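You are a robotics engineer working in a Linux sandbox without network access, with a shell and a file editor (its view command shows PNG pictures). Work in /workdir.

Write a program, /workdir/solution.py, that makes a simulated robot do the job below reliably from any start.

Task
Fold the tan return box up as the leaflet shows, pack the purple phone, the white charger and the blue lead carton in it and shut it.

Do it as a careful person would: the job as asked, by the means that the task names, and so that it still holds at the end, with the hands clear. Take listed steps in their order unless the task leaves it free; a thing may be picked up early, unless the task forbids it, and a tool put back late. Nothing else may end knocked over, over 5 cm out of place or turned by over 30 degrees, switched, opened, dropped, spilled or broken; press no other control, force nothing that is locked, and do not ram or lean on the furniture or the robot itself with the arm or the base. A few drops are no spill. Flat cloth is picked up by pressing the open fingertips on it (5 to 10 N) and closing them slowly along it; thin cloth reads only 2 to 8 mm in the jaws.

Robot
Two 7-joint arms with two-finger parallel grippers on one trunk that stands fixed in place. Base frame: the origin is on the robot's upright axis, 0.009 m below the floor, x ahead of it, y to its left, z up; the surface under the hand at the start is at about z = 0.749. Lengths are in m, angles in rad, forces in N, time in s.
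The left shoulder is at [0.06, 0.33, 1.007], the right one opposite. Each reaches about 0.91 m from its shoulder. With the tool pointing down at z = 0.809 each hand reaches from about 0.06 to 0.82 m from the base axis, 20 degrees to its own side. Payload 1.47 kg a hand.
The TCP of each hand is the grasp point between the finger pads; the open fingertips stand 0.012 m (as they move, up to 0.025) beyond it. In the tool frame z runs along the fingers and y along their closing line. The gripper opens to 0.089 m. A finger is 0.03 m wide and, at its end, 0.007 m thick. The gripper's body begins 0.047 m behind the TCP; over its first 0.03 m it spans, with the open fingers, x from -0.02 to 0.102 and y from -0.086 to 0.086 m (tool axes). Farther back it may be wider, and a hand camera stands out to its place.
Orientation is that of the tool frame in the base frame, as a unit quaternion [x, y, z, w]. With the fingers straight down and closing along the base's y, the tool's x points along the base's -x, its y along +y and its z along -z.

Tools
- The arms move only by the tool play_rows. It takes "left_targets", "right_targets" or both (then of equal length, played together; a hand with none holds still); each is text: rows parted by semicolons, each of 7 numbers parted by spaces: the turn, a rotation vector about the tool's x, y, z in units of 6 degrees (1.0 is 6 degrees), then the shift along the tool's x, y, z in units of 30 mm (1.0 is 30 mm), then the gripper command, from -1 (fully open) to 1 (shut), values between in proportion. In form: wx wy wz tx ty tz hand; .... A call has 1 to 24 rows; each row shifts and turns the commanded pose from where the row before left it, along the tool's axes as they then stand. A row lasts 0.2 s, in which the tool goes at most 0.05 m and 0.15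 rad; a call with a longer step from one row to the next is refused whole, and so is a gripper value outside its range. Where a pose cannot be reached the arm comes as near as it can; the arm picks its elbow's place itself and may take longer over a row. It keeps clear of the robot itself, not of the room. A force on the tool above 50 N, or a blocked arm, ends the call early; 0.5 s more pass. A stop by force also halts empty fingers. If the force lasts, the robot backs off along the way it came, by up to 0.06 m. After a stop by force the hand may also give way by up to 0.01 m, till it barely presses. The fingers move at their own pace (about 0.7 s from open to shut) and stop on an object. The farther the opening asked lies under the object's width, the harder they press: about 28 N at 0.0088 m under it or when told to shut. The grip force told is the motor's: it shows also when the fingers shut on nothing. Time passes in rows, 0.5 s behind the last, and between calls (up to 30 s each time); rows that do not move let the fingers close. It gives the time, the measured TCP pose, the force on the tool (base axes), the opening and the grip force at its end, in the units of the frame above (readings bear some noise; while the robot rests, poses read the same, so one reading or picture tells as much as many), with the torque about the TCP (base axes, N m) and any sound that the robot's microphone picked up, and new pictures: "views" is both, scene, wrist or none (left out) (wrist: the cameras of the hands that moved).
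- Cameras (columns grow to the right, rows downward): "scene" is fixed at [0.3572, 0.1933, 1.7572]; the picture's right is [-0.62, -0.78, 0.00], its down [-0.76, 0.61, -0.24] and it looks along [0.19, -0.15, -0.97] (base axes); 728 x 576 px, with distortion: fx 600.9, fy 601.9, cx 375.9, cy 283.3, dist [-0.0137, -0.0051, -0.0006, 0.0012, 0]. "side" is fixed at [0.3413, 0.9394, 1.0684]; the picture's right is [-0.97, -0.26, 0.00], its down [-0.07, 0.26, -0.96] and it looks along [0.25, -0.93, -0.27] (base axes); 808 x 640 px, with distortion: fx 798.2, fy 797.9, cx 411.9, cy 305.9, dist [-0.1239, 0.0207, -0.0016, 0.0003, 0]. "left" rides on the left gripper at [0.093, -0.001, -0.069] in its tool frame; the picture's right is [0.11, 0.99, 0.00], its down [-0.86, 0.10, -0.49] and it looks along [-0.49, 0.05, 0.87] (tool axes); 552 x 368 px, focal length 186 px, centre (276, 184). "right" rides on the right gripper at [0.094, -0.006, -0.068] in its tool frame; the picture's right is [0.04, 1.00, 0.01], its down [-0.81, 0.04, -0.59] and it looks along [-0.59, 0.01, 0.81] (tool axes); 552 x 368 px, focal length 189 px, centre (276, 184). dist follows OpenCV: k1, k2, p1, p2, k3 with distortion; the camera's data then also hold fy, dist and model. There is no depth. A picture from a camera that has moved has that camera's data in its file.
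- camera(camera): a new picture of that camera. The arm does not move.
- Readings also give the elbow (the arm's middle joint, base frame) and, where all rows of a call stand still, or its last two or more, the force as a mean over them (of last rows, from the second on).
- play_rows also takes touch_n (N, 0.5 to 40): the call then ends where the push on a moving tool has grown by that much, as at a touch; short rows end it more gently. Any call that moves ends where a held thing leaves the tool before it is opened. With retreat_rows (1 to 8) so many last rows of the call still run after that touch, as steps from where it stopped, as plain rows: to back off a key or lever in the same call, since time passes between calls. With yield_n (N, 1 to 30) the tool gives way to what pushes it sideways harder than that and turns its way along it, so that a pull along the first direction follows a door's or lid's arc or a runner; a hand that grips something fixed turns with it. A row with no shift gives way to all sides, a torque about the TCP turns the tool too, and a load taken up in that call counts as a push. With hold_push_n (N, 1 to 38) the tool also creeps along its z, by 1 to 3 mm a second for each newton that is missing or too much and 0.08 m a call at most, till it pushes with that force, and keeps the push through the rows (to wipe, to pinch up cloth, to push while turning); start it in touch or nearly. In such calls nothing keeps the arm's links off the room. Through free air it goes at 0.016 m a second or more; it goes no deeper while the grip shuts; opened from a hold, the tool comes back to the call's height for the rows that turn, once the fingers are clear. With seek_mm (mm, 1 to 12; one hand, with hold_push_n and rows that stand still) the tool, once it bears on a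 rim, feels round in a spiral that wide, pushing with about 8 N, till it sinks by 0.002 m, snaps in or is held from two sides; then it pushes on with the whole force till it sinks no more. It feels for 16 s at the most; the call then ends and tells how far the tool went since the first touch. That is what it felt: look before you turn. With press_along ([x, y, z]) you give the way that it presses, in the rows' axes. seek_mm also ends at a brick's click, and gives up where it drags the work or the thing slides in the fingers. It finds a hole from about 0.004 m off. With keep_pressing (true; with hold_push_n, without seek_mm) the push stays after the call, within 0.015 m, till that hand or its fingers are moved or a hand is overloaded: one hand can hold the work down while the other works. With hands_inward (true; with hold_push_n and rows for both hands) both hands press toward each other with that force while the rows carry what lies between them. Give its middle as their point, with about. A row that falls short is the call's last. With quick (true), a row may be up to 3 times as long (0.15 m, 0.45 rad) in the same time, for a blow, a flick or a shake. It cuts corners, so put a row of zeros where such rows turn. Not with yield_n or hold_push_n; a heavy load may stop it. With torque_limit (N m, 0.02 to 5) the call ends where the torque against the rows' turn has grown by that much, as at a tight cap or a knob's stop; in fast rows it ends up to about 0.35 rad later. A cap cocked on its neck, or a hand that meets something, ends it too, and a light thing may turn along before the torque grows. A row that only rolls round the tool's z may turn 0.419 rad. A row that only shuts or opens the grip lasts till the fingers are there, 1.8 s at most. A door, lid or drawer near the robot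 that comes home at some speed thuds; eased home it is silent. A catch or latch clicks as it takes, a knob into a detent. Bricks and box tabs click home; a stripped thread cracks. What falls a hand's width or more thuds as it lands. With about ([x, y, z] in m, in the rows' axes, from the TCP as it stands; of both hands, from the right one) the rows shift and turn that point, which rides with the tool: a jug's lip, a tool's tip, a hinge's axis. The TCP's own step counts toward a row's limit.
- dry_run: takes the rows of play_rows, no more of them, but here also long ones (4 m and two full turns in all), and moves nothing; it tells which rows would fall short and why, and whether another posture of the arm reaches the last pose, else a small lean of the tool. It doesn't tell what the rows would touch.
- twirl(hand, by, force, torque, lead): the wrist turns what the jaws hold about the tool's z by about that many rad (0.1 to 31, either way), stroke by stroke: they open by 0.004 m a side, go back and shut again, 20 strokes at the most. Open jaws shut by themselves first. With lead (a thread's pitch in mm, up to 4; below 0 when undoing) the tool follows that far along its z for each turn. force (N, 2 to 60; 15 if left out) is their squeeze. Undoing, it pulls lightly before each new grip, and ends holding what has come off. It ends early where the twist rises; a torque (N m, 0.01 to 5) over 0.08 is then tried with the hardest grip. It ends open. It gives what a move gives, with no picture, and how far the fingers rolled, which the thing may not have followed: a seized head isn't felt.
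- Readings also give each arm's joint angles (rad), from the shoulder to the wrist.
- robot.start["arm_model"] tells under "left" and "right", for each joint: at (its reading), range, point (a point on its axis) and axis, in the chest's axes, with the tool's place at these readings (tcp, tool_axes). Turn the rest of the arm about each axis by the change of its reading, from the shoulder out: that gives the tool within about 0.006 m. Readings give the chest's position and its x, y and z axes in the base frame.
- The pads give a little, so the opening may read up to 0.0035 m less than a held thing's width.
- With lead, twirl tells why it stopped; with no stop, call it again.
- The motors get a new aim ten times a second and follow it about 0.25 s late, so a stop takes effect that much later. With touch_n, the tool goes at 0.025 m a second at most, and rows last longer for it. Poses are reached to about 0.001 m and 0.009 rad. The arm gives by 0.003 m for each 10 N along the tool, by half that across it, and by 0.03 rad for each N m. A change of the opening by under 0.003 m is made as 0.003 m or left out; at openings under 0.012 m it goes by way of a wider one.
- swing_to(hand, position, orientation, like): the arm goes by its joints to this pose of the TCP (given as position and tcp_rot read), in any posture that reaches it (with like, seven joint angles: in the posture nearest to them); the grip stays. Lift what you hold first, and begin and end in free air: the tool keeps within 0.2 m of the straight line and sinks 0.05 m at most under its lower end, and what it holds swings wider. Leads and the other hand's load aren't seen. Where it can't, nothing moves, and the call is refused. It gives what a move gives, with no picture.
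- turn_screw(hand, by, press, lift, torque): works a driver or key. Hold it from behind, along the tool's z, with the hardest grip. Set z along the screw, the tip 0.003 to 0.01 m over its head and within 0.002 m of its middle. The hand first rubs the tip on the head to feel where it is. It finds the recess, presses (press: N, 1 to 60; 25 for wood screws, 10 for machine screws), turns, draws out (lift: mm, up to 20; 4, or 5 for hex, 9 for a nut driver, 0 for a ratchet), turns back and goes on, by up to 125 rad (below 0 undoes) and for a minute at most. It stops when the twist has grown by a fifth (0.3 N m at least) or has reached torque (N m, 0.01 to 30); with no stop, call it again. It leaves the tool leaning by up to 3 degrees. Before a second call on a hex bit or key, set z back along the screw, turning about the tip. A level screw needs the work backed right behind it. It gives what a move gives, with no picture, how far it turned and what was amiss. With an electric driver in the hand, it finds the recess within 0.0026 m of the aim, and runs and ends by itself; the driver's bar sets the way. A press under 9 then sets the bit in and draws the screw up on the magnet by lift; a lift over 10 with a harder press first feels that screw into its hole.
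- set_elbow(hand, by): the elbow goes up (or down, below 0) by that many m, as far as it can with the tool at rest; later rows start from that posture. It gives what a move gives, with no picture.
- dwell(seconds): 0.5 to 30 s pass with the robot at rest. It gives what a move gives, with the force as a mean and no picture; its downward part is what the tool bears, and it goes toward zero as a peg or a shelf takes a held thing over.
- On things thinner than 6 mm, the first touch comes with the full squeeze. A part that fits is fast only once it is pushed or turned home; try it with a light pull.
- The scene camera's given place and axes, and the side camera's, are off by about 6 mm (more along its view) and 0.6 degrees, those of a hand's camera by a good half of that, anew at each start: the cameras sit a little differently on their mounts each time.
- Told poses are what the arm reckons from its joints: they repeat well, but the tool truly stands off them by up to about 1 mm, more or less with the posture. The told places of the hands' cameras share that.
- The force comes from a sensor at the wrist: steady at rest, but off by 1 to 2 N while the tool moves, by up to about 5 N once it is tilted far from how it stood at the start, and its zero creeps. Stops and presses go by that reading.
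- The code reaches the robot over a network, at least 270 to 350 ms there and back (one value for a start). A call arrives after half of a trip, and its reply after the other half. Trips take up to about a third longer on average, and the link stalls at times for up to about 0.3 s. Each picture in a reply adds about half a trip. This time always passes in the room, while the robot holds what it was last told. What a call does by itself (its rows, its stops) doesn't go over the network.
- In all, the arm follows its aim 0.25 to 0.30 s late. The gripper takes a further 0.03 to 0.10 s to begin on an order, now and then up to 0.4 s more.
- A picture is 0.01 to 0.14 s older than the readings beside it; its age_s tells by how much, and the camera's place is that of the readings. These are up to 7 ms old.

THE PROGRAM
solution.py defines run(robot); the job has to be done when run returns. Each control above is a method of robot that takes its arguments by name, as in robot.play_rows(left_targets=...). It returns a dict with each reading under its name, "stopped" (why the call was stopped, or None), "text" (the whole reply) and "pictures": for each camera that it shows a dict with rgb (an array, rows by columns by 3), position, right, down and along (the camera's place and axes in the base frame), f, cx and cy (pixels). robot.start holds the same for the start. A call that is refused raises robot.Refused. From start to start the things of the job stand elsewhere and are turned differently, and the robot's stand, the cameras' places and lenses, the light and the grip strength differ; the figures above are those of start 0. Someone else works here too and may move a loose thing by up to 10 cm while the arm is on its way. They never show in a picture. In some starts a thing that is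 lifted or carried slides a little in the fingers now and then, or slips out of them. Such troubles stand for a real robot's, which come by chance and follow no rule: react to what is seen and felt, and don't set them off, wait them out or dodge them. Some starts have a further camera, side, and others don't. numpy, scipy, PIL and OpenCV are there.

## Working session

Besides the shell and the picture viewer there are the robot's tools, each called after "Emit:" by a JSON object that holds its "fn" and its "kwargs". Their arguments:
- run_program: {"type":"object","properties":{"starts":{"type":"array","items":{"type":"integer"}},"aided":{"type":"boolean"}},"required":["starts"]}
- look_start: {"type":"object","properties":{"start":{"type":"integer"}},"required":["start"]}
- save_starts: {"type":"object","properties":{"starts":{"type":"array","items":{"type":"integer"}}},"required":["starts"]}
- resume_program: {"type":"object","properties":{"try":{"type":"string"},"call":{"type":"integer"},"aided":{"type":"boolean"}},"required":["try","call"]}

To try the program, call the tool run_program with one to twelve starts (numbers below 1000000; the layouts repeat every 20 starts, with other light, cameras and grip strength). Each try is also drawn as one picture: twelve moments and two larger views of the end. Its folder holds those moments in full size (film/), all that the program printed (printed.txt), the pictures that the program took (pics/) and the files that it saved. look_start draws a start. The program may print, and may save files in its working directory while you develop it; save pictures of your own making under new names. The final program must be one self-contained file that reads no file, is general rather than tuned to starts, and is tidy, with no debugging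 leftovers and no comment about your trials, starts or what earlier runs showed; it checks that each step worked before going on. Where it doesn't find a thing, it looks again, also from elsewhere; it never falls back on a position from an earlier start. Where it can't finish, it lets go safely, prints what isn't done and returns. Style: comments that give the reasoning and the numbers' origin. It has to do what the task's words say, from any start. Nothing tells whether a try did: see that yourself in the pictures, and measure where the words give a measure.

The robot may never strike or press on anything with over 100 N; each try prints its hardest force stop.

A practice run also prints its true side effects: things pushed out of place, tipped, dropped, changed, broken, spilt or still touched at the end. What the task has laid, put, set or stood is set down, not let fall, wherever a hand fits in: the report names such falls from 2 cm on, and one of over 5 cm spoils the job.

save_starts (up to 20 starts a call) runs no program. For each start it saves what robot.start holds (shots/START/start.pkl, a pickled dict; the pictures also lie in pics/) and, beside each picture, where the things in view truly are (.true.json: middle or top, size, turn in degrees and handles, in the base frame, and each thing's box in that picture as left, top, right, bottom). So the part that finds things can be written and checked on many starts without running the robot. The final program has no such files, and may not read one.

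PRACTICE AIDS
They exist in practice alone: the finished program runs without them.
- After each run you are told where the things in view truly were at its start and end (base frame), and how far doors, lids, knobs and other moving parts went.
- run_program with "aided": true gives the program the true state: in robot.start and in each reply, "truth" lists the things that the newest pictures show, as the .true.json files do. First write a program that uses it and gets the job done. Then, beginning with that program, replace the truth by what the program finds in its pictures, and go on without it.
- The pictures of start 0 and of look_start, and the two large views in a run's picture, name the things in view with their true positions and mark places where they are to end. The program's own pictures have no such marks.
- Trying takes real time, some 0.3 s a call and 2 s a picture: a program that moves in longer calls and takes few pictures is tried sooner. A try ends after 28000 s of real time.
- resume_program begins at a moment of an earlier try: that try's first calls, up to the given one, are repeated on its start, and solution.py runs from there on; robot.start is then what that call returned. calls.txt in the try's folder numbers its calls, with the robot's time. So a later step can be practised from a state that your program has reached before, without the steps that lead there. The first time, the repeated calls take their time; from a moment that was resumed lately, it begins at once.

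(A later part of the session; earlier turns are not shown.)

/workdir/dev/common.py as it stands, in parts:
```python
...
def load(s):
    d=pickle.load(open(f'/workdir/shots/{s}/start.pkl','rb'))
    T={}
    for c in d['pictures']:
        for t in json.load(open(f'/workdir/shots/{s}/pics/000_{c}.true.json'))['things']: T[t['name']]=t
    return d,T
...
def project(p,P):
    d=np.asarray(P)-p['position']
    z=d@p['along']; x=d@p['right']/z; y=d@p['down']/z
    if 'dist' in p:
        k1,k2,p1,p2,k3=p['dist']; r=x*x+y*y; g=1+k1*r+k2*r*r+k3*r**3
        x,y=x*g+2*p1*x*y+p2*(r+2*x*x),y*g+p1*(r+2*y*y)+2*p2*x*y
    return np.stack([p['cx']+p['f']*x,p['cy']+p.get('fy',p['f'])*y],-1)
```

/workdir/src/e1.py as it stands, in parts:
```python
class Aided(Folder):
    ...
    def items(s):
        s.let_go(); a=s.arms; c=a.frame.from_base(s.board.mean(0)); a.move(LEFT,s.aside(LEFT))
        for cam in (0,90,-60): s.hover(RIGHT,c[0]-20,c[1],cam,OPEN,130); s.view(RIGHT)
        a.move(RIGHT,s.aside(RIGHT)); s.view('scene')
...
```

```bash
cd /workdir && cut -c1-200 runs/052_start4/trace.txt
```

```text
===== survey
[1] 1s survey L:369.2,128.9,1065.7 F-0.2,-0.2,-0.1 g88.9/0 R:544.0,-251.9,987.3 F-0.1,0.1,0.0 g88.9/0 |  | box 631.0,170.0 11
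[5] 5s survey L:-230.2,220.2,320.6 F-0.2,-0.2,0.1 g88.9/0 r:-56.1,-421.8,241.9 F0.0,0.0,0.2 g88.9/0 |  | box 31.0,0.0 11
[6] 10s swing<survey l:-230.1,219.8,320.4 F0.0,0.0,-0.1 g88.9/0 r:0.2,-220.0,239.8 F0.1,-0.1,0.2 g88.9/0 |  | box 31.0,0.0 11
[7] 14s swing<survey l:-0.1,119.6,240.0 F0.0,0.1,0.0 g88.9/0 r:0.3,-220.0,239.8 F0.0,-0.1,-0.1 g88.9/0 |  | box 31.0,0.0 11
===== slide
[10] 17s slide L:-0.3,90.2,149.8 F-0.1,0.2,0.7 g80.1/0 R:-55.4,-338.3,199.9 F-0.1,0.0,0.3 g29.7/0 |  | box -1.5,-2.4 0
   look (array([0.8, 2.2]), -0.1)
[13] 20s feel<slide L:0.4,49.7,20.6 F0.2,-0.0,0.2 g80.1/0 r:-53.6,-335.8,200.2 F-0.5,-0.2,0.3 g29.7/0 |  | box 0.0,0.1 0
[14] 23s feel<slide L:0.3,49.9,-0.8 F0.3,0.3,0.9 g80.1/0 r:-53.6,-335.8,200.2 F-0.2,-0.1,0.4 g29.7/0 |  | box 0.0,0.1 0 stopped in row 10 (left hand): the force on the tool changed by as much as was a
[15] 24s feel<slide L:0.1,49.9,-1.1 F0.8,-0.2,7.2 g80.8/3 r:-53.7,-335.8,200.3 F-0.1,0.0,0.3 g29.7/0 |  | box 0.0,0.1 0
[16] 28s slide L:-47.0,44.2,71.4 F-0.0,-0.1,0.1 g78.8/0 r:-53.5,-335.8,204.1 F-0.3,-0.1,0.2 g29.7/0 |  | box -43.5,-3.9 -1
[17] 30s slide L:-1.2,90.0,148.6 F0.3,-0.1,-0.2 g78.8/0 R:0.1,-329.7,204.0 F-0.0,-0.1,0.0 g29.7/0 |  | box 3.1,2.5 0
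   look None
===== calibrate
[20] 32s calibrate l:-3.1,87.0,148.9 F-0.0,-0.1,0.3 g78.8/0 R:-20.0,-290.3,199.7 F-0.2,-0.4,0.0 g29.7/0 |  | box -0.3,-0.3 -0
[21] 35s hover<calibrate L:0.1,10.5,129.3 F0.3,0.5,0.4 g88.9/0 r:-19.9,-290.2,199.8 F-0.0,-0.2,0.1 g29.7/0 |  | box -0.3,-0.3 -0
[23] 39s hover<calibrate L:-0.3,80.4,159.4 F-0.1,0.2,-0.2 g88.9/0 r:-20.0,-290.2,199.8 F0.1,-0.3,-0.1 g29.7/0 |  | box -0.3,-0.3 -0
[25] 41s feel<calibrate L:-1.3,110.1,19.0 F0.0,0.2,-0.1 g44.4/0 r:-19.8,-290.2,199.8 F-0.1,-0.2,0.1 g29.7/0 |  | box -0.3,-0.3 -0
[26] 44s feel<calibrate L:-1.0,109.9,3.1 F-0.0,0.3,0.6 g44.4/0 r:-20.0,-290.2,199.8 F-0.2,-0.3,0.0 g29.7/0 |  | box -0.3,-0.3 -0 stopped in row 8 (left hand): the force on the tool changed by as much 
[27] 45s feel<calibrate L:-1.0,110.0,2.8 F-1.3,-0.9,7.7 g44.8/1 r:-20.1,-290.3,199.9 F0.0,-0.3,0.0 g29.7/0 |  | box -0.3,-0.3 -0
[28] 47s calibrate L:-2.4,111.2,68.3 F-0.3,0.5,0.1 g44.4/0 r:-20.0,-290.2,199.8 F-0.1,0.0,0.1 g29.7/0 |  | box -0.3,-0.3 -0
[29] 50s hover<calibrate L:0.7,140.4,130.7 F-0.1,0.2,0.4 g88.9/0 r:-19.9,-290.2,199.8 F-0.0,-0.1,-0.2 g29.7/0 |  | box -0.3,-0.3 -0
[31] 54s calibrate L:-20.2,390.8,201.3 F-0.2,0.1,0.0 g30.1/0 r:-20.0,-290.3,199.8 F-0.2,-0.3,0.2 g29.7/0 |  | box -0.3,-0.3 -0
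[32] 57s hover<calibrate l:-20.0,390.6,201.1 F-0.2,0.5,0.2 g30.1/0 R:0.0,50.5,131.0 F-0.3,-0.2,0.4 g88.9/0 |  | box -0.3,-0.3 -0
[34] 61s hover<calibrate l:-19.8,390.4,201.1 F-0.2,0.4,0.2 g30.1/0 R:-0.4,-19.7,160.4 F0.1,0.1,0.1 g88.9/0 |  | box -0.3,-0.3 -0
[36] 63s feel<calibrate l:-19.9,390.4,201.1 F-0.1,0.3,0.3 g30.1/0 R:0.6,-49.7,20.7 F-0.1,0.1,0.6 g44.1/0 |  | box -0.3,-0.3 -0
[37] 66s feel<calibrate l:-19.9,390.4,201.1 F0.1,0.4,0.2 g30.1/0 R:0.1,-50.0,3.2 F0.3,0.4,0.6 g44.1/0 |  | box -0.1,0.7 -0 stopped in row 8 (right hand): the force on the tool changed by as much as wa
[38] 67s feel<calibrate l:-20.0,390.4,201.2 F-0.0,0.3,0.2 g30.1/0 R:0.4,-49.9,3.0 F-0.0,-0.2,8.5 g44.4/0 |  | box -0.1,0.7 -0
[39] 69s calibrate l:-19.8,390.4,201.1 F0.1,0.3,0.1 g30.1/0 R:-2.3,-51.4,65.5 F-0.2,-0.3,0.1 g44.1/0 |  | box -0.3,-0.3 -0
[40] 72s hover<calibrate l:-19.9,390.4,201.1 F0.0,0.2,0.3 g30.1/0 R:0.1,-79.8,128.7 F0.1,-0.3,-0.4 g88.6/0 |  | box -0.3,-0.3 -0
===== items
[42] 75s items L:-20.5,269.8,169.9 F0.1,0.5,0.4 g30.1/0 r:1.8,-80.0,129.0 F-0.0,-0.2,0.0 g88.6/0 |  | box 0.9,-0.5 0
[43] 78s hover<items l:-20.5,269.8,169.8 F0.3,0.5,0.3 g30.1/0 R:50.3,-310.1,127.7 F0.2,-0.1,0.0 g88.6/0 |  | box 0.9,-0.5 0
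[45] 82s hover<items l:-20.5,269.8,169.9 F0.2,0.3,0.4 g30.1/0 R:49.7,-311.4,131.4 F0.0,0.1,0.0 g88.6/0 |  | box 0.9,-0.5 0
[47] 87s hover<items l:-20.6,269.9,169.9 F-0.0,0.4,0.3 g30.1/0 R:49.6,-311.6,131.1 F0.1,0.1,0.5 g88.6/0 |  | box 0.9,-0.5 0
[49] 90s items l:-20.5,269.8,169.9 F-0.3,0.1,0.5 g30.1/0 R:-18.6,-190.7,171.8 F-0.1,-0.6,0.1 g30.4/0 |  | box 0.9,-0.5 0
===== fold_side right
[51] 93s hold<fold_side L:-20.2,269.8,169.7 F-0.0,0.3,0.2 g30.1/0 R:1.2,-41.2,89.8 F0.5,0.6,-0.2 g0.0/21 |  | box 0.9,-0.5 0
   look (array([-0.9,  0.7]), 0.09)
[54] 97s hold<fold_side l:-20.9,270.1,170.1 F-0.2,0.1,0.2 g30.1/0 R:0.4,-41.2,4.1 F-3.4,-2.5,27.7 g0.0/21 |  | box 0.5,-0.0 0
[55] 100s hover<bend<fold_side L:95.8,30.1,100.4 F-0.2,0.5,0.6 g80.5/0 r:0.4,-41.2,4.1 F-2.9,-2.0,27.1 g0.0/21 |  | box 0.5,-0.0 0
   look (array([-0.4, -0.7]), 0.02)
[58] 104s pinch<bend<fold_side L:95.7,29.8,1.2 F-0.3,0.4,11.0 g82.3/5 r:0.0,-41.2,4.1 F-3.0,-2.2,27.2 g0.0/21 |  | box 0.2,-0.2 -0
[59] 105s pinch<bend<fold_side L:96.6,29.6,1.6 F-1.9,0.7,14.5 g72.8/7 r:0.1,-41.3,4.1 F-2.1,-1.8,26.8 g0.0/20 |  | box 0.2,-0.2 -0
[60] 107s pinch<bend<fold_side L:96.9,29.5,10.5 F3.0,-0.8,24.4 g62.6/16 r:0.1,-41.3,4.1 F-2.0,-1.7,27.0 g0.0/20 | RS=28 | box 0.2,-0.2 -0
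[61] 111s wait<pinch<bend l:90.2,30.2,-2.9 F-2.7,-1.6,12.8 g55.6/3 r:-0.1,-41.1,4.1 F-2.5,-1.6,27.1 g0.0/20 | RS=-0 | box -0.8,-0.1 -0
[62] 113s pinch<bend<fold_side L:96.4,29.4,9.6 F-0.1,-0.1,0.3 g80.1/0 r:-0.1,-41.1,4.1 F-3.1,-2.0,27.7 g0.0/21 | RS=6 | box -0.8,-0.1 -0
[63] 114s bend<fold_side L:114.3,29.4,3.7 F-0.1,0.1,0.0 g44.1/0 r:-0.1,-41.1,4.1 F-2.9,-1.7,27.4 g0.0/20 |  | box -0.8,-0.1 -0
[64] 118s bend<fold_side L:55.9,29.7,27.6 F2.9,0.1,2.9 g44.4/2 r:-0.3,-40.8,4.1 F-3.1,-1.8,27.4 g0.0/21 | RS=120 | box -0.6,0.9 1
[65] 119s wait<bend<fold_side l:55.8,29.8,27.5 F2.5,0.3,3.2 g44.4/2 r:-0.3,-40.8,4.1 F-3.4,-1.7,27.4 g0.0/21 |  | box -0.6,0.9 1
[66] 123s bend<fold_side L:90.3,29.4,73.6 F-0.1,0.4,0.4 g44.1/0 r:-0.4,-40.7,4.1 F-3.1,-1.7,27.4 g0.0/21 | RS=65 | box -0.6,0.9 1
[67] 127s overbend<fold_side L:74.2,29.7,18.5 F5.7,1.1,22.8 g0.0/23 r:-0.4,-40.7,4.1 F-1.9,-1.0,26.8 g0.0/21 | RBE=-17 RFE=-17 RS=143 | box -0.6,0.9 1
[68] 130s wait<overbend<fold_side l:70.3,29.9,11.7 F5.0,0.0,15.0 g0.0/23 r:-0.4,-40.7,4.1 F-2.5,-1.4,27.1 g0.0/20 | RBE=-75 RFE=-75 RS=160 | box -0.6,0.9 1
[69] 133s overbend<fold_side L:109.7,29.9,72.1 F-0.5,0.3,-0.2 g0.0/23 r:-0.3,-40.6,4.1 F-2.0,-1.2,26.4 g0.0/21 | RBE=-36 RFE=-36 RS=87 | box -0.6,0.9 1
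[70] 134s hover<fold_side L:-0.8,60.2,98.7 F-0.2,0.1,0.0 g0.0/23 r:-0.3,-40.6,4.1 F-2.9,-1.2,27.1 g0.0/21 |  | box -0.6,0.9 1
   look (array([-0.3, -1.3]), -0.14)
===== fold_side left
[73] 137s hover<bend<fold_side L:-96.5,29.7,99.2 F-0.3,0.4,0.2 g80.8/0 r:0.4,-41.4,4.1 F-2.8,-0.9,27.3 g0.0/21 |  | box 0.4,0.1 0
   look (array([-0.8,  0.1]), 0.29)
[76] 140s pinch<bend<fold_side L:-95.0,29.9,0.1 F1.9,-0.2,8.2 g81.9/4 r:0.4,-41.6,4.1 F-2.6,-0.5,26.9 g0.0/20 |  | box 0.2,-0.0 0
[77] 142s pinch<bend<fold_side L:-94.9,30.1,0.3 F-3.2,2.4,16.4 g73.1/16 r:0.4,-41.6,4.1 F-2.1,-0.5,26.7 g0.0/20 |  | box 0.2,-0.0 0
[78] 144s pinch<bend<fold_side L:-96.8,30.1,11.0 F-4.2,-1.3,30.7 g61.2/20 r:0.4,-41.6,4.1 F-0.5,0.4,25.5 g0.0/20 | LS=33 | box 0.2,-0.0 0
[79] 148s wait<pinch<bend l:-105.5,31.8,-2.4 F-2.8,-3.6,6.8 g58.8/4 r:0.9,-41.5,4.0 F-1.4,-0.0,26.3 g0.0/21 | LS=10 | box 1.2,-0.2 -0
[80] 150s pinch<bend<fold_side L:-97.2,29.8,9.0 F-0.1,-0.2,0.7 g80.5/0 r:0.9,-41.6,4.0 F-1.7,-0.8,26.7 g0.0/21 |  | box 1.2,-0.2 -0
[81] 151s bend<fold_side L:-115.1,30.0,2.9 F0.1,-0.2,0.3 g44.4/0 r:1.0,-41.6,4.0 F-1.7,-0.7,26.9 g0.0/21 |  | box 1.2,-0.2 -0
[82] 154s bend<fold_side L:-57.4,29.1,28.1 F-3.5,-0.3,3.6 g44.8/2 r:1.2,-41.5,4.0 F-1.0,-0.3,26.4 g0.0/21 | LS=116 | box 1.2,-0.2 -0
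[83] 156s wait<bend<fold_side l:-57.1,29.1,28.0 F-2.9,-0.4,3.7 g44.8/2 r:1.2,-41.4,4.0 F-0.9,-0.5,26.2 g0.0/21 |  | box 1.2,-0.2 -0
[84] 159s bend<fold_side L:-91.2,29.6,74.3 F-0.4,0.1,0.1 g44.4/0 r:1.1,-41.4,4.0 F-0.7,-0.4,26.2 g0.0/21 | LS=64 | box 1.2,-0.2 -0
[85] 163s overbend<fold_side L:-71.0,29.7,17.9 F-13.2,2.5,27.3 g0.0/21 r:1.3,-41.4,4.0 F0.6,0.4,25.5 g0.0/21 | LBE=-26 LFE=-26 LS=147 | box 1.2,-0.2 -0
[86] 166s wait<overbend<fold_side l:-68.1,29.8,12.5 F-3.1,-1.4,13.9 g0.0/21 r:1.3,-41.4,4.0 F-0.2,-0.1,25.7 g0.0/20 | LBE=-74 LFE=-74 LS=159 | box 1.2,-0.2 -0
[87] 169s overbend<fold_side L:-111.1,29.9,71.7 F-0.3,0.3,0.2 g0.0/21 r:1.4,-41.4,4.0 F-0.4,-0.4,26.0 g0.0/20 | LBE=-38 LFE=-38 LS=88 | box 1.2,-0.2 -0
[88] 170s hover<fold_side L:0.2,60.2,98.8 F0.4,0.0,0.3 g0.0/21 r:1.4,-41.4,4.0 F-0.9,-0.5,26.4 g0.0/20 |  | box 1.2,-0.2 -0
   look (array([-0.6, -1.9]), -0.03)
===== fold_back_ears
[91] 174s ear<fold_back_ears L:150.7,117.5,16.9 F-0.1,0.2,0.3 g0.0/21 r:0.2,-41.4,4.0 F-0.4,-0.2,26.1 g0.0/20 |  | box -0.4,-0.2 0
[92] 177s ear<fold_back_ears L:75.2,55.2,17.4 F-0.9,0.5,0.3 g0.0/21 r:0.2,-41.4,4.0 F-0.6,-0.2,25.9 g0.0/20 | RBE=160 RS=80 | box -0.4,-0.2 0
[93] 181s wait<ear<fold_back_ears l:74.8,55.5,17.0 F-0.8,0.3,0.9 g0.0/20 r:0.2,-41.4,4.0 F-0.2,-0.3,26.1 g0.0/21 |  | box -0.4,-0.2 0
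[94] 183s ear<fold_back_ears L:63.7,89.1,64.7 F-0.1,0.5,0.3 g0.0/20 r:0.2,-41.4,4.0 F0.3,-0.2,25.7 g0.0/21 | RBE=90 | box -0.4,-0.2 0
[95] 186s ear<fold_back_ears L:-150.8,118.4,16.5 F-0.3,0.2,0.2 g0.0/21 r:0.2,-41.3,4.0 F-0.6,-0.4,26.3 g0.0/20 |  | box -0.4,-0.2 0
[96] 189s ear<fold_back_ears L:-75.5,56.0,17.0 F0.4,0.7,0.7 g0.0/20 r:0.2,-41.6,4.0 F0.1,-0.6,25.8 g0.0/21 | LBE=157 LS=79 | box -0.4,-0.2 0
[97] 192s wait<ear<fold_back_ears l:-75.4,56.4,17.0 F0.5,0.5,0.8 g0.0/21 r:0.2,-41.6,4.0 F-0.3,-0.9,26.2 g0.0/21 | LBE=155 | box -0.4,-0.2 0
[98] 195s ear<fold_back_ears L:-63.8,90.1,65.1 F-0.2,0.6,0.8 g0.0/21 r:0.2,-41.6,4.0 F0.2,-0.6,25.8 g0.0/21 | LBE=88 | box -0.4,-0.2 0
[99] 196s hover<fold_back_ears L:-0.0,60.1,98.6 F0.2,0.3,0.6 g0.0/21 r:0.2,-41.6,4.0 F0.6,-0.2,25.7 g0.0/21 |  | box -0.4,-0.2 0
   look (array([-0.3, -0.9]), -0.01)
===== fold_front_ears
[102] 200s let_go<hold<fold_front_ears l:0.7,60.3,98.6 F-0.0,0.5,0.3 g0.0/22 R:0.9,-41.6,89.0 F0.7,0.6,-0.1 g0.0/21 |  | box -0.2,0.1 -0
[103] 203s hold<fold_front_ears L:0.3,46.2,86.7 F0.1,-0.3,0.7 g0.0/20 R:-19.7,-190.3,169.5 F0.5,-0.2,0.2 g30.1/0 |  | box -0.2,0.1 -0
   look (array([-1.5, -0.3]), 0.19)
[106] 207s hold<fold_front_ears L:0.5,45.9,4.3 F-2.9,0.8,38.0 g0.0/20 r:-20.7,-190.4,170.1 F0.3,-0.4,-0.1 g30.1/0 |  | box 0.5,-0.0 -0
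[107] 211s hover<fold_front_ears l:0.5,45.9,4.3 F-2.4,0.6,37.7 g0.0/21 R:-0.1,-71.1,99.3 F0.3,-0.3,-0.2 g0.0/22 |  | box 0.5,-0.0 -0
   look (array([-0.7,  0.5]), -0.06)
[110] 215s ear<fold_front_ears l:0.3,45.9,4.3 F-2.7,0.8,38.2 g0.0/20 R:155.2,-116.5,18.4 F0.1,-1.2,-0.1 g0.0/23 |  | box 0.2,0.0 -0
[111] 219s ear<fold_front_ears l:0.4,46.1,4.3 F-2.3,0.8,37.9 g0.0/21 R:80.6,-54.1,19.3 F-0.6,-1.0,0.8 g0.0/23 | RFE=157 RS=78 | box 0.2,0.0 -0
[112] 222s wait<ear<fold_front_ears l:0.4,46.1,4.3 F-2.3,0.9,38.0 g0.0/21 r:80.7,-54.5,18.8 F-0.2,-1.6,0.4 g0.0/23 |  | box 0.2,0.0 -0
[113] 224s ear<fold_front_ears l:0.5,46.1,4.3 F-2.5,1.0,38.2 g0.0/20 R:69.7,-88.0,67.1 F-0.1,-1.1,0.6 g0.0/23 | RFE=91 | box 0.2,0.0 -0
[114] 227s overbend<fold_front_ears l:0.5,46.1,4.3 F-2.5,1.0,38.0 g0.0/20 R:103.0,-59.4,70.9 F0.3,-0.2,0.1 g0.0/23 |  | box 0.2,0.0 -0 right hand out of reach, approached as far as the arm can: row 3 
```

```bash
cd /workdir && grep -n "^def " dev/prim.py | tail -30; awk '/^def close1/{n++} n>=1' dev/prim.py | tail -75
```

```text
69:def fst(b,h,t):
72:def front1(b,h,cam):
86:def front2(b,h,cam):
99:def pinch(b,h,hinge,out,L,cam,rise=19,P=26,st=print,strokes=1):
115:def pinch2(b,h,hinge,out,L,cam,to=56,P=24,st=print,g0=87,side=5,show=25):
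133:def ch(a,B,C,r,off=1.4):
136:def front0(b,h,cam):
155:def roll(b,h,cam):
165:def brace(b,h,F):
168:def fold2(b,h,name,hinge,out,L,cam,to,T=20,N=14,holder=None):
179:def over(b,h,name,hinge,out,L,cam,a0,steps,a1=80,t=2,lean=0):
188:def front2(b,h,cam):
201:def frontup(b,h,cam):
212:def roll(b,h,cam):
223:def front2(b,h,cam):
239:def swing(b,h,w):
243:def fold3(b,h,name,hinge,out,L,cam,to,holder=None):
254:def lidup(b,h,cam):
263:def lidup(b,h,cam):
270:def lidup(b,h,cam):
280:def pack(b,h,name,c,az,w,z,to,taz):
285:def lidup(b,h,cam,a0=0):
293:def wings(b,lean=32,s=95,r=20):
305:def wings(b,lean=27,s=95,r=21):
319:def lidpt(bw,a,s,off=1.4): return A(0,74.1,1.4)+38*A(0,cs(bw),sn(bw))+s*A(0,cs(a),sn(a))+off*A(0,sn(a),-cs(a))
320:def close1(b):
329:def straddle(b,a,g=80,zb=20,F=0,back=0,step=5):
332:def close2(b):
344:def close1(b):
354:def close2(b):
def close1(b):
    h='left'; cam=360; sg=np.sign(down(cam)[1,1])
    def P(bw,a,s,lean,k=0,g=0,d=0*Z,step=15): return b.W(lidpt(bw,a,s)+d,down(cam,lean,90),g,(0,-sg*(g/2+6.5),-k),step)
    b.do(h,P(25,25,138,20,7,d=A(0,20,110),step=40),P(25,25,138,35,7,d=A(0,20,0),step=30),P(25,25,138,35,7))
    b.do(h,P(40,40,138,35,7),P(55,55,138,35,7),P(70,74,125,35),P(88,98,115,35)); b.st('98')
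    b.do(h,P(90,115,100,30),P(90,130,88,25),P(90,142,81,20)); b.st('142')
    unhold(b,'right',10); b.do('right',b.W((0,-150,70),down(-90,15,-90),0)); b.cam('right')
    b.do(h,P(90,152,81,15),P(90,162,81,12)); b.st('162')
    b.do(h,*[P(90,162,81,12,g=g) for g in (11,22,33,44,55,66,77,88,88)]); b.st('open')
def straddle(b,a,g=80,zb=20,F=0,back=0,step=5):
    cam=360; sg=np.sign(down(cam)[1,1]); B=A(0,75.5+back,zb); ss=np.arange(40,100,.2); p=min((lidpt(90,a,s) for s in ss),key=lambda p:abs(np.linalg.norm(p-B)-g)); l=np.arcsin((p[2]-zb)/g)/D
    return b.W(p,down(cam,l,90),g,(0,-sg*g/2,0),step,F=-F*Z)
def close2(b):
    h='left'
    b.do(h,straddle(b,162,88,back=8)); b.st('astride'); b.do(h,straddle(b,162)); b.st('backed'); b.cam('right')
    R=lambda v,z,F=0,step=5:b.W((0,v,z),down(-90,3,-90),0,(-15,0,0),step,F=(0,F,0))
    b.do('right',R(-100,60,step=20),R(-85,60),R(-76.4,50.6,6)); b.st('70')
    b.do('right',R(-67.5,45.8,6),R(-61,44.4,6)); b.st('103'); b.cam('scene','side','right')
    for a,v in ((168,-62.5),(172,-64),(175,-65)):
        b.go([straddle(b,a,F=8,step=2)],[R(v,43,5)]); b.st(a)
    b.do('right',R(-75,44),R(-100,50)); b.st('out'); b.cam('right')
    b.do('right',R(-100,70),R(-45,70)); 
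    for z in (48,44,41,39): b.do('right',R(-45,z,step=2)); b.st(z)
    b.do('right',R(-45,70),R(-150,120,step=30)); b.do(h,straddle(b,170,88,back=8),b.rel(h,(0,20,80),88)); b.cam('right','side'); b.st('free'); wait(b,10); b.st('later')
def close1(b):
    h='left'; cam=360; sg=np.sign(down(cam)[1,1])
    def P(bw,a,s,lean,k=0,g=80,d=0*Z,step=15): return b.W(lidpt(bw,a,s)+d,down(cam,lean,90),g,(0,-sg*(g/2+6.5),-k),step)
    b.do(h,P(25,25,138,20,7,d=A(0,20,110),step=40),P(25,25,138,35,7,d=A(0,20,0),step=30),P(25,25,138,35,7))
    b.do(h,P(40,40,138,35,7),P(55,55,138,35,7),P(70,74,125,35),P(88,98,115,35)); b.st('98')
    b.do(h,P(90,115,100,30),P(90,130,88,25),P(90,142,81,22)); b.st('142')
    unhold(b,'right',10); b.do('right',b.W((0,-120,50),down(-90,30,-90),0))
    b.do(h,P(90,152,76,28),straddle(b,162,back=3)); b.st('162')
    R=lambda v,z,F=0,step=5:b.W((0,v,z),down(-90,30,-90),0,(-15,0,0),step,F=(0,F,0))
    b.do('right',R(-95,22,step=20),R(-72.5,22,3)); b.st('pushed')
def close2(b):
    h='left'; b.O=b.O+b.Q@A(0,3,0)
    R=lambda v,z,F=0,step=5,lean=3:b.W((0,v,z),down(-90,lean,-90),0,(-15,0,0),step,F=(0,F,0))
    b.do('right',R(-100,25,step=20,lean=30),R(-100,60,step=20),R(-85,60),R(-76.4,50.6,4)); b.st('70')
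    b.do('right',R(-67.5,45.8,4),R(-62,44.4,4)); b.st('103'); b.cam('right')
    for a,v in ((168,-62.5),(172,-64),(175,-65)):
        b.go([straddle(b,a,F=8,step=2)],[R(v,43,3)]); b.st(a)
    b.do('right',R(-75,44),R(-100,50)); b.st('out'); b.cam('right')
    b.do('right',R(-100,70),R(-45,70)); 
    for z in (48,44,41,39): b.do('right',R(-45,z,step=2)); b.st(z)
    b.do(h,straddle(b,170,88,back=8),b.rel(h,(0,20,80),88)); b.st('L off'); wait(b,5); b.do('right',R(-45,70),R(-150,120,step=30)); b.cam('right','side'); b.st('free'); wait(b,20); b.st('later')
```

```bash
cd /workdir && cat dev/common.py | head -30 && ls runs/052_start4/pics | head -40 && cat > dev/vw.py <<'E'
import pickle,glob,cv2,numpy as np
def views(run):
    d=sorted(glob.glob('/workdir/runs/*/'))[-1] if run=='-' else glob.glob(f'/workdir/runs/{int(run):03d}_*/')[0]
    f=open(d+'views.pkl','rb'); out=[]
    while True:
        try: r=pickle.load(f)
        except EOFError: return out
        r['pic']['rgb']=cv2.imdecode(r['pic']['rgb'],1); out.append(r)
def sheet(ims,cols=3,name='/workdir/dev/a.png',sc=1):
    ims=[cv2.resize(np.ascontiguousarray(i),None,fx=sc,fy=sc,interpolation=cv2.INTER_CUBIC if sc>1 else cv2.INTER_AREA) for i in ims]
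    h=max(i.shape[0] for i in ims); w=max(i.shape[1] for i in ims); cols=min(cols,len(ims))
    o=np.zeros((h*-(-len(ims)//cols),w*cols,3),np.uint8)
    for k,i in enumerate(ims): o[k//cols*h:k//cols*h+i.shape[0],k%cols*w:k%cols*w+i.shape[1]]=i if i.ndim==3 else i[...,None]
    cv2.imwrite(name,o[...,::-1])
def lib():
    g={}; exec(''.join(open(f).read() for f in sorted(glob.glob('/workdir/src/[1-8]_*.py'))),g); return g
E
cd dev && python3 -c "
from vw import *
V=[v for v in views(52) if 'items' in v['where']]
print([(v['n'],v['cam']) for v in V]); sheet([v['pic']['rgb'] for v in V[:3]],2,sc=1.4)
for n,t in V[2]['T'].items():
    if 'now' not in t: print(n,{k:x for k,x in t.items() if k not in('name','k')})
"
```

```text
import pickle,cv2,numpy as np,json
def load(s):
    d=pickle.load(open(f'/workdir/shots/{s}/start.pkl','rb'))
    T={}
    for c in d['pictures']:
        for t in json.load(open(f'/workdir/shots/{s}/pics/000_{c}.true.json'))['things']: T[t['name']]=t
    return d,T
def boxpose(T):
    b=T['tan return box']; c=np.array(b['centre']); y=np.radians(b['yaw'])
    P=[np.array(T[n][k])[:2] for n in T for k in ('centre','pivot') if k in T[n] and n.startswith('tan') and 'left' not in n and 'right' not in n]
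    P=np.array(P); u,sv,vt=np.linalg.svd(P-P.mean(0)); v=vt[0]
    if v@[-np.sin(y),np.cos(y)]<0: v=-v
    y=np.arctan2(-v[0],v[1])
    return c,y
def Rz(y): return np.array([[np.cos(y),-np.sin(y),0],[np.sin(y),np.cos(y),0],[0,0,1]])
def project(p,P):
    d=np.asarray(P)-p['position']
    z=d@p['along']; x=d@p['right']/z; y=d@p['down']/z
    if 'dist' in p:
        k1,k2,p1,p2,k3=p['dist']; r=x*x+y*y; g=1+k1*r+k2*r*r+k3*r**3
        x,y=x*g+2*p1*x*y+p2*(r+2*x*x),y*g+p1*(r+2*y*y)+2*p2*x*y
    return np.stack([p['cx']+p['f']*x,p['cy']+p.get('fy',p['f'])*y],-1)
000_left.json
000_left.png
000_right.json
000_right.png
000_scene.json
000_scene.png
000_side.json
000_side.png
002_left.json
002_left.png
003_right.json
003_right.png
004_scene.json
004_scene.png
009_left.json
009_left.png
010_right.json
010_right.png
013_left.json
013_left.png
014_right.json
014_right.png
022_left.json
022_left.png
023_right.json
023_right.png
027_left.json
027_left.png
029_left.json
029_left.png
037_left.json
037_left.png
041_right.json
041_right.png
044_right.json
044_right.png
052_right.json
052_right.png
056_right.json
056_right.png
[(44, 'right'), (46, 'right'), (48, 'right'), (50, 'scene')]
box {'centre': [0.589, 0.158, 0.735], 'size': [0.188, 0.148, 0.003], 'yaw': 10.0, 'tilt': 0, 'foot_top_z': [0.733, 0.736]}
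purple phone {'centre': [0.646, -0.148, 0.766], 'size': [0.054, 0.116, 0.008], 'yaw': 151.0, 'tilt': 90, 'foot_top_z': [0.739, 0.793]}
inside {'top': [0.588, 0.16, 0.736], 'size': [0.161, 0.111], 'yaw': 10.0}
white charger {'centre': [0.725, -0.114, 0.751], 'size': [0.047, 0.038, 0.024], 'yaw': 61.0, 'tilt': 0, 'foot_top_z': [0.739, 0.762]}
blue lead carton {'centre': [0.799, -0.127, 0.748], 'size': [0.087, 0.049, 0.018], 'yaw': 89.0, 'tilt': 0, 'foot_top_z': [0.739, 0.757]}
red job board {'centre': [0.719, -0.139, 0.745], 'size': [0.168, 0.243, 0.024], 'yaw': 109.0, 'tilt': 0, 'foot_top_z': [0.733, 0.757]}
```

View /workdir/dev/a.png

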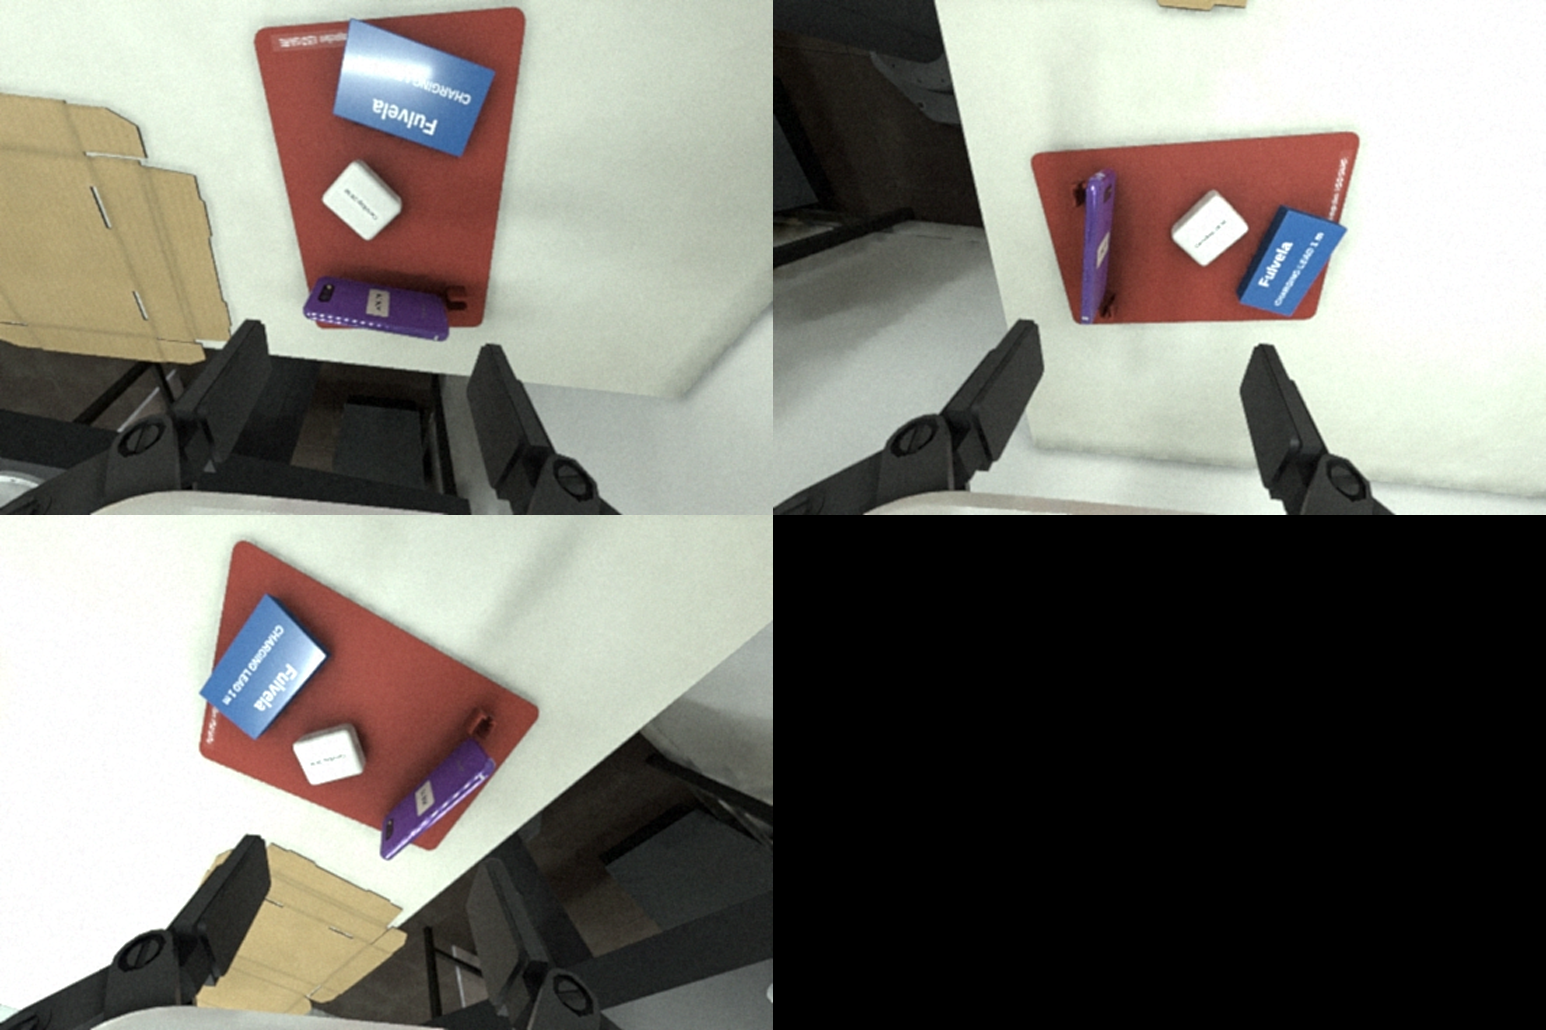

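```bash
cd /workdir && awk '/^def run/{n++} n>=1' runs/045_start0/solution.py | tail -32 | cut -c1-260; sed -n 280,284p dev/prim.py | cut -c1-300; grep -n -i "ladder\|phone\|lay" runs/045_start0/printed.txt | cut -c1-240 | head -30
```

```text
def run(robot):
    b=Bot(robot); b.cam('left'); b.tframe(749); W=b.W; h='right'
    b.do(h,b.rel(h,(0,0,90))); hold(b,'right',0,0,0,15,-90,F=20,high=70); b.cam('left'); b.tframe(); lidup(b,'left',360)
    b.do('left',W((0,330,200),down(360),30)); unhold(b,'right',100); b.cam('scene'); b.tframe()
    pack(b,h,'purple phone',(631,-121,784),58,8,38,(0,-52),0)
    sg=np.sign(down(0)[1,1]); foot=A(0,-48,2.8)
    def O(a,k,g): return W(foot+57*A(0,cs(a),sn(a))-k*Z,down(0,min(90-a,12),90),g,(0,sg*g/2,0),5)
    b.do(h,O(90,19,16),O(90,19,16),O(80,17,18),O(68,14,20),O(55,12,22),O(42,10,24),O(30,8,26),O(20,7,28)); b.st('20'); b.cam(h); print(b.T['purple phone'])
    b.do(h,O(12,6,30),W(foot+A(0,64,6),down(0,12,90),30,(0,sg*15,0),3)); print(b.T['purple phone']); b.do(h,b.rel(h,(0,0,100))); b.cam(h); b.tframe()
    pack(b,h,'white charger',(559,-155,766),-32,37,4,(46,36),0); b.do(h,b.rel(h,(0,0,0),43)); b.do(h,b.rel(h,(0,0,100)))
    pack(b,h,'blue lead carton',(484,-155,765),-68,46,4,(-32,40),90-90); b.cam(h)
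    b.do(h,b.rel(h,(0,0,0),51)); b.do(h,b.rel(h,(0,0,100))); b.cam(h)
def pack(b,h,name,c,az,w,z,to,taz):
    c=b.Q.T@(A(*c)-b.O); R=down(az); W=b.W; g=w+16; yaw=np.arctan2(b.Q[1,0],b.Q[0,0])/D; R=down(az-yaw)
    b.do(h,W((*c[:2],110),R,g),W((*c[:2],6+z),R,g,step=20)); F0=b.F(h); b.do(h,b.rel(h,(0,0,0),max(w-4,0))); b.st('grip'); g=b.g[h]; print('grip',b.o[h+'_gripper_force'])
    b.do(h,W((*c[:2],75+z),R,g,step=20)); print('weight',b.F(h)-F0); R=down(taz)
    b.do(h,W((*to,75+z),R,g),W((*to,10+z),R,g,step=20),W((*to,2.8+z),R,g,step=3)); b.st('down')
22:{'name': 'purple phone', 'centre': [0.551, 0.124, 0.756], 'size': [0.057, 0.122, 0.008], 'yaw': 91.0, 'tilt': 180, 'foot_top_z': [0.752, 0.761], 'k': 22}
25:{'name': 'purple phone', 'centre': [0.551, 0.124, 0.756], 'size': [0.057, 0.122, 0.008], 'yaw': 91.0, 'tilt': 180, 'foot_top_z': [0.752, 0.761], 'k': 23}
```

```bash
cd /workdir/dev && python3 -c "
from common import *
from vw import sheet
ims=[]
for s in range(20):
    d,T=load(s); p=d['pictures']['scene']; c=np.array(T['red job board']['centre']); 
    g=np.arange(-.17,.17,.34/300); P=np.stack(np.broadcast_arrays(c[0]-g[:,None],c[1]-g[None,:],c[2]),-1)
    q=project(p,P).astype(np.float32); im=cv2.remap(p['rgb'],q[...,0],q[...,1],cv2.INTER_CUBIC); cv2.putText(im,str(s),(3,14),0,.5,(0,160,0),2); ims.append(im)
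sheet(ims,5)
"
```

```text
Traceback (most recent call last):
  File "<string>", line 6, in <module>
    d,T=load(s); p=d['pictures']['scene']; c=np.array(T['red job board']['centre']);
                                                      ~^^^^^^^^^^^^^^^^^
KeyError: 'red job board'
```

View /workdir/dev/a.png

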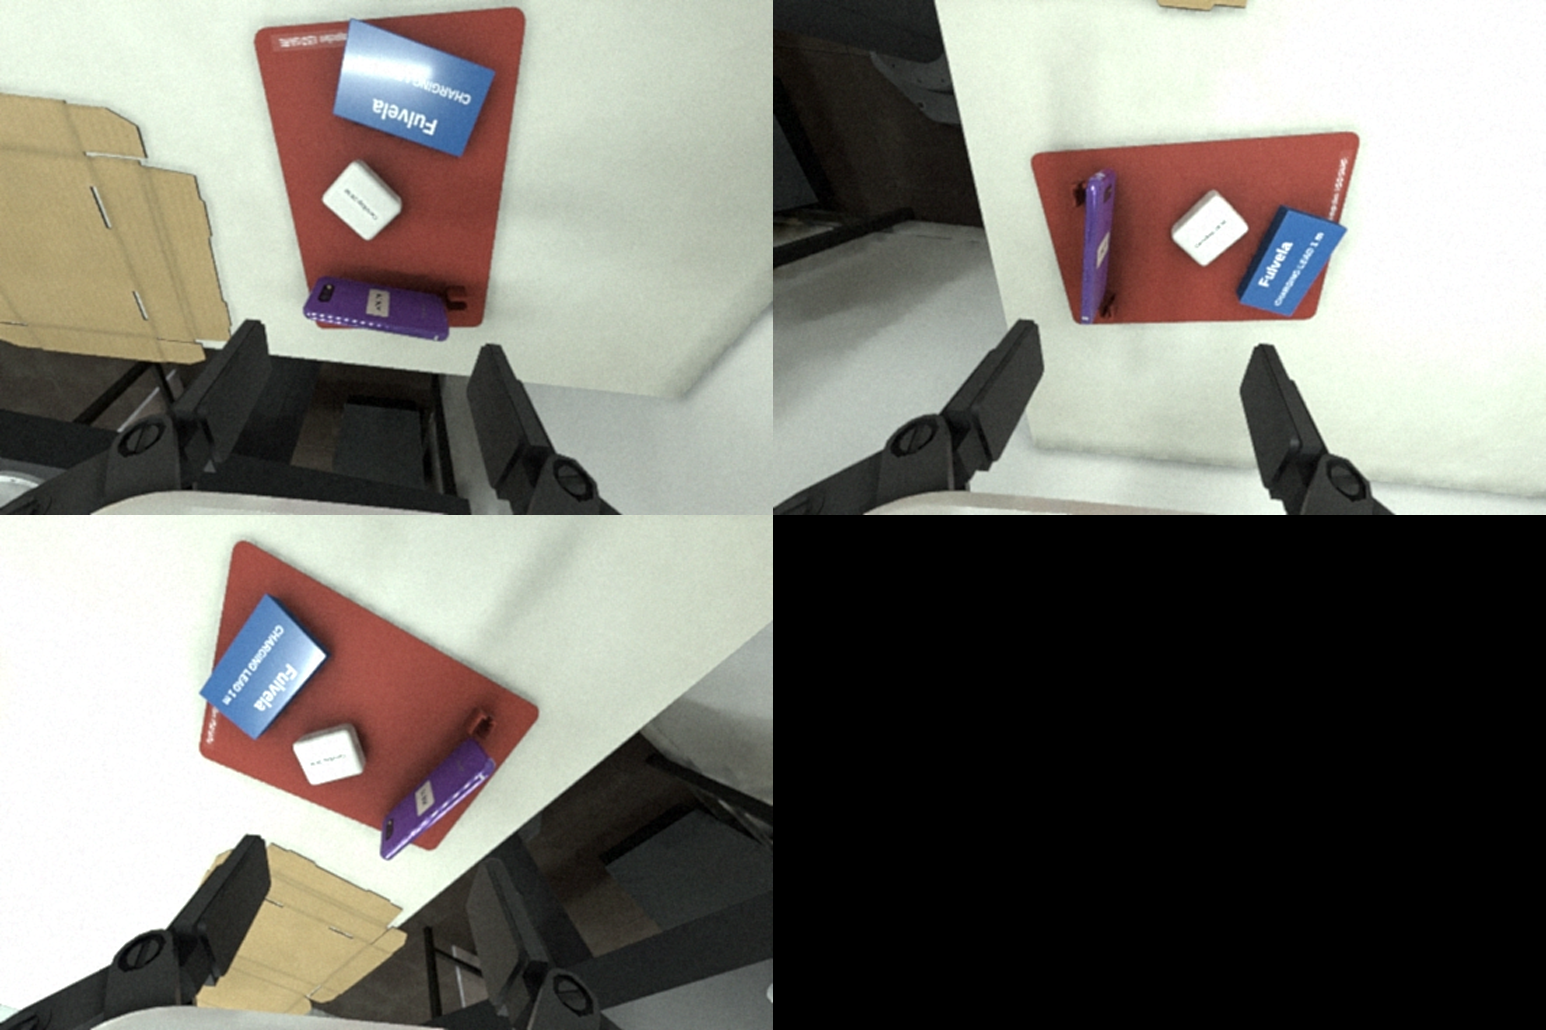

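```bash
cd /workdir/dev && python3 -c "
from common import *
from vw import sheet
ims=[]
for s in range(20):
    d,T=load(s); p=d['pictures']['scene']; N=[n for n in T if not n.startswith('tan')]
    if 'red job board' not in N: print(s,N)
    c=np.mean([T[n]['centre'] for n in N if any(w in n for w in('phone','charger','carton'))],0); 
    g=np.arange(-.17,.17,.34/260); P=np.stack(np.broadcast_arrays(c[0]-g[:,None],c[1]-g[None,:],c[2]),-1)
    q=project(p,P).astype(np.float32); im=cv2.remap(p['rgb'],q[...,0],q[...,1],cv2.INTER_CUBIC); cv2.putText(im,str(s),(3,14),0,.5,(0,160,0),2); ims.append(im)
sheet(ims,5)
"
```

```text
6 ['purple phone', 'white charger', 'blue lead carton']
7 ['purple phone', 'white charger', 'blue lead carton']
11 ['purple phone', 'white charger', 'blue lead carton']
17 ['purple phone', 'white charger', 'blue lead carton']
```

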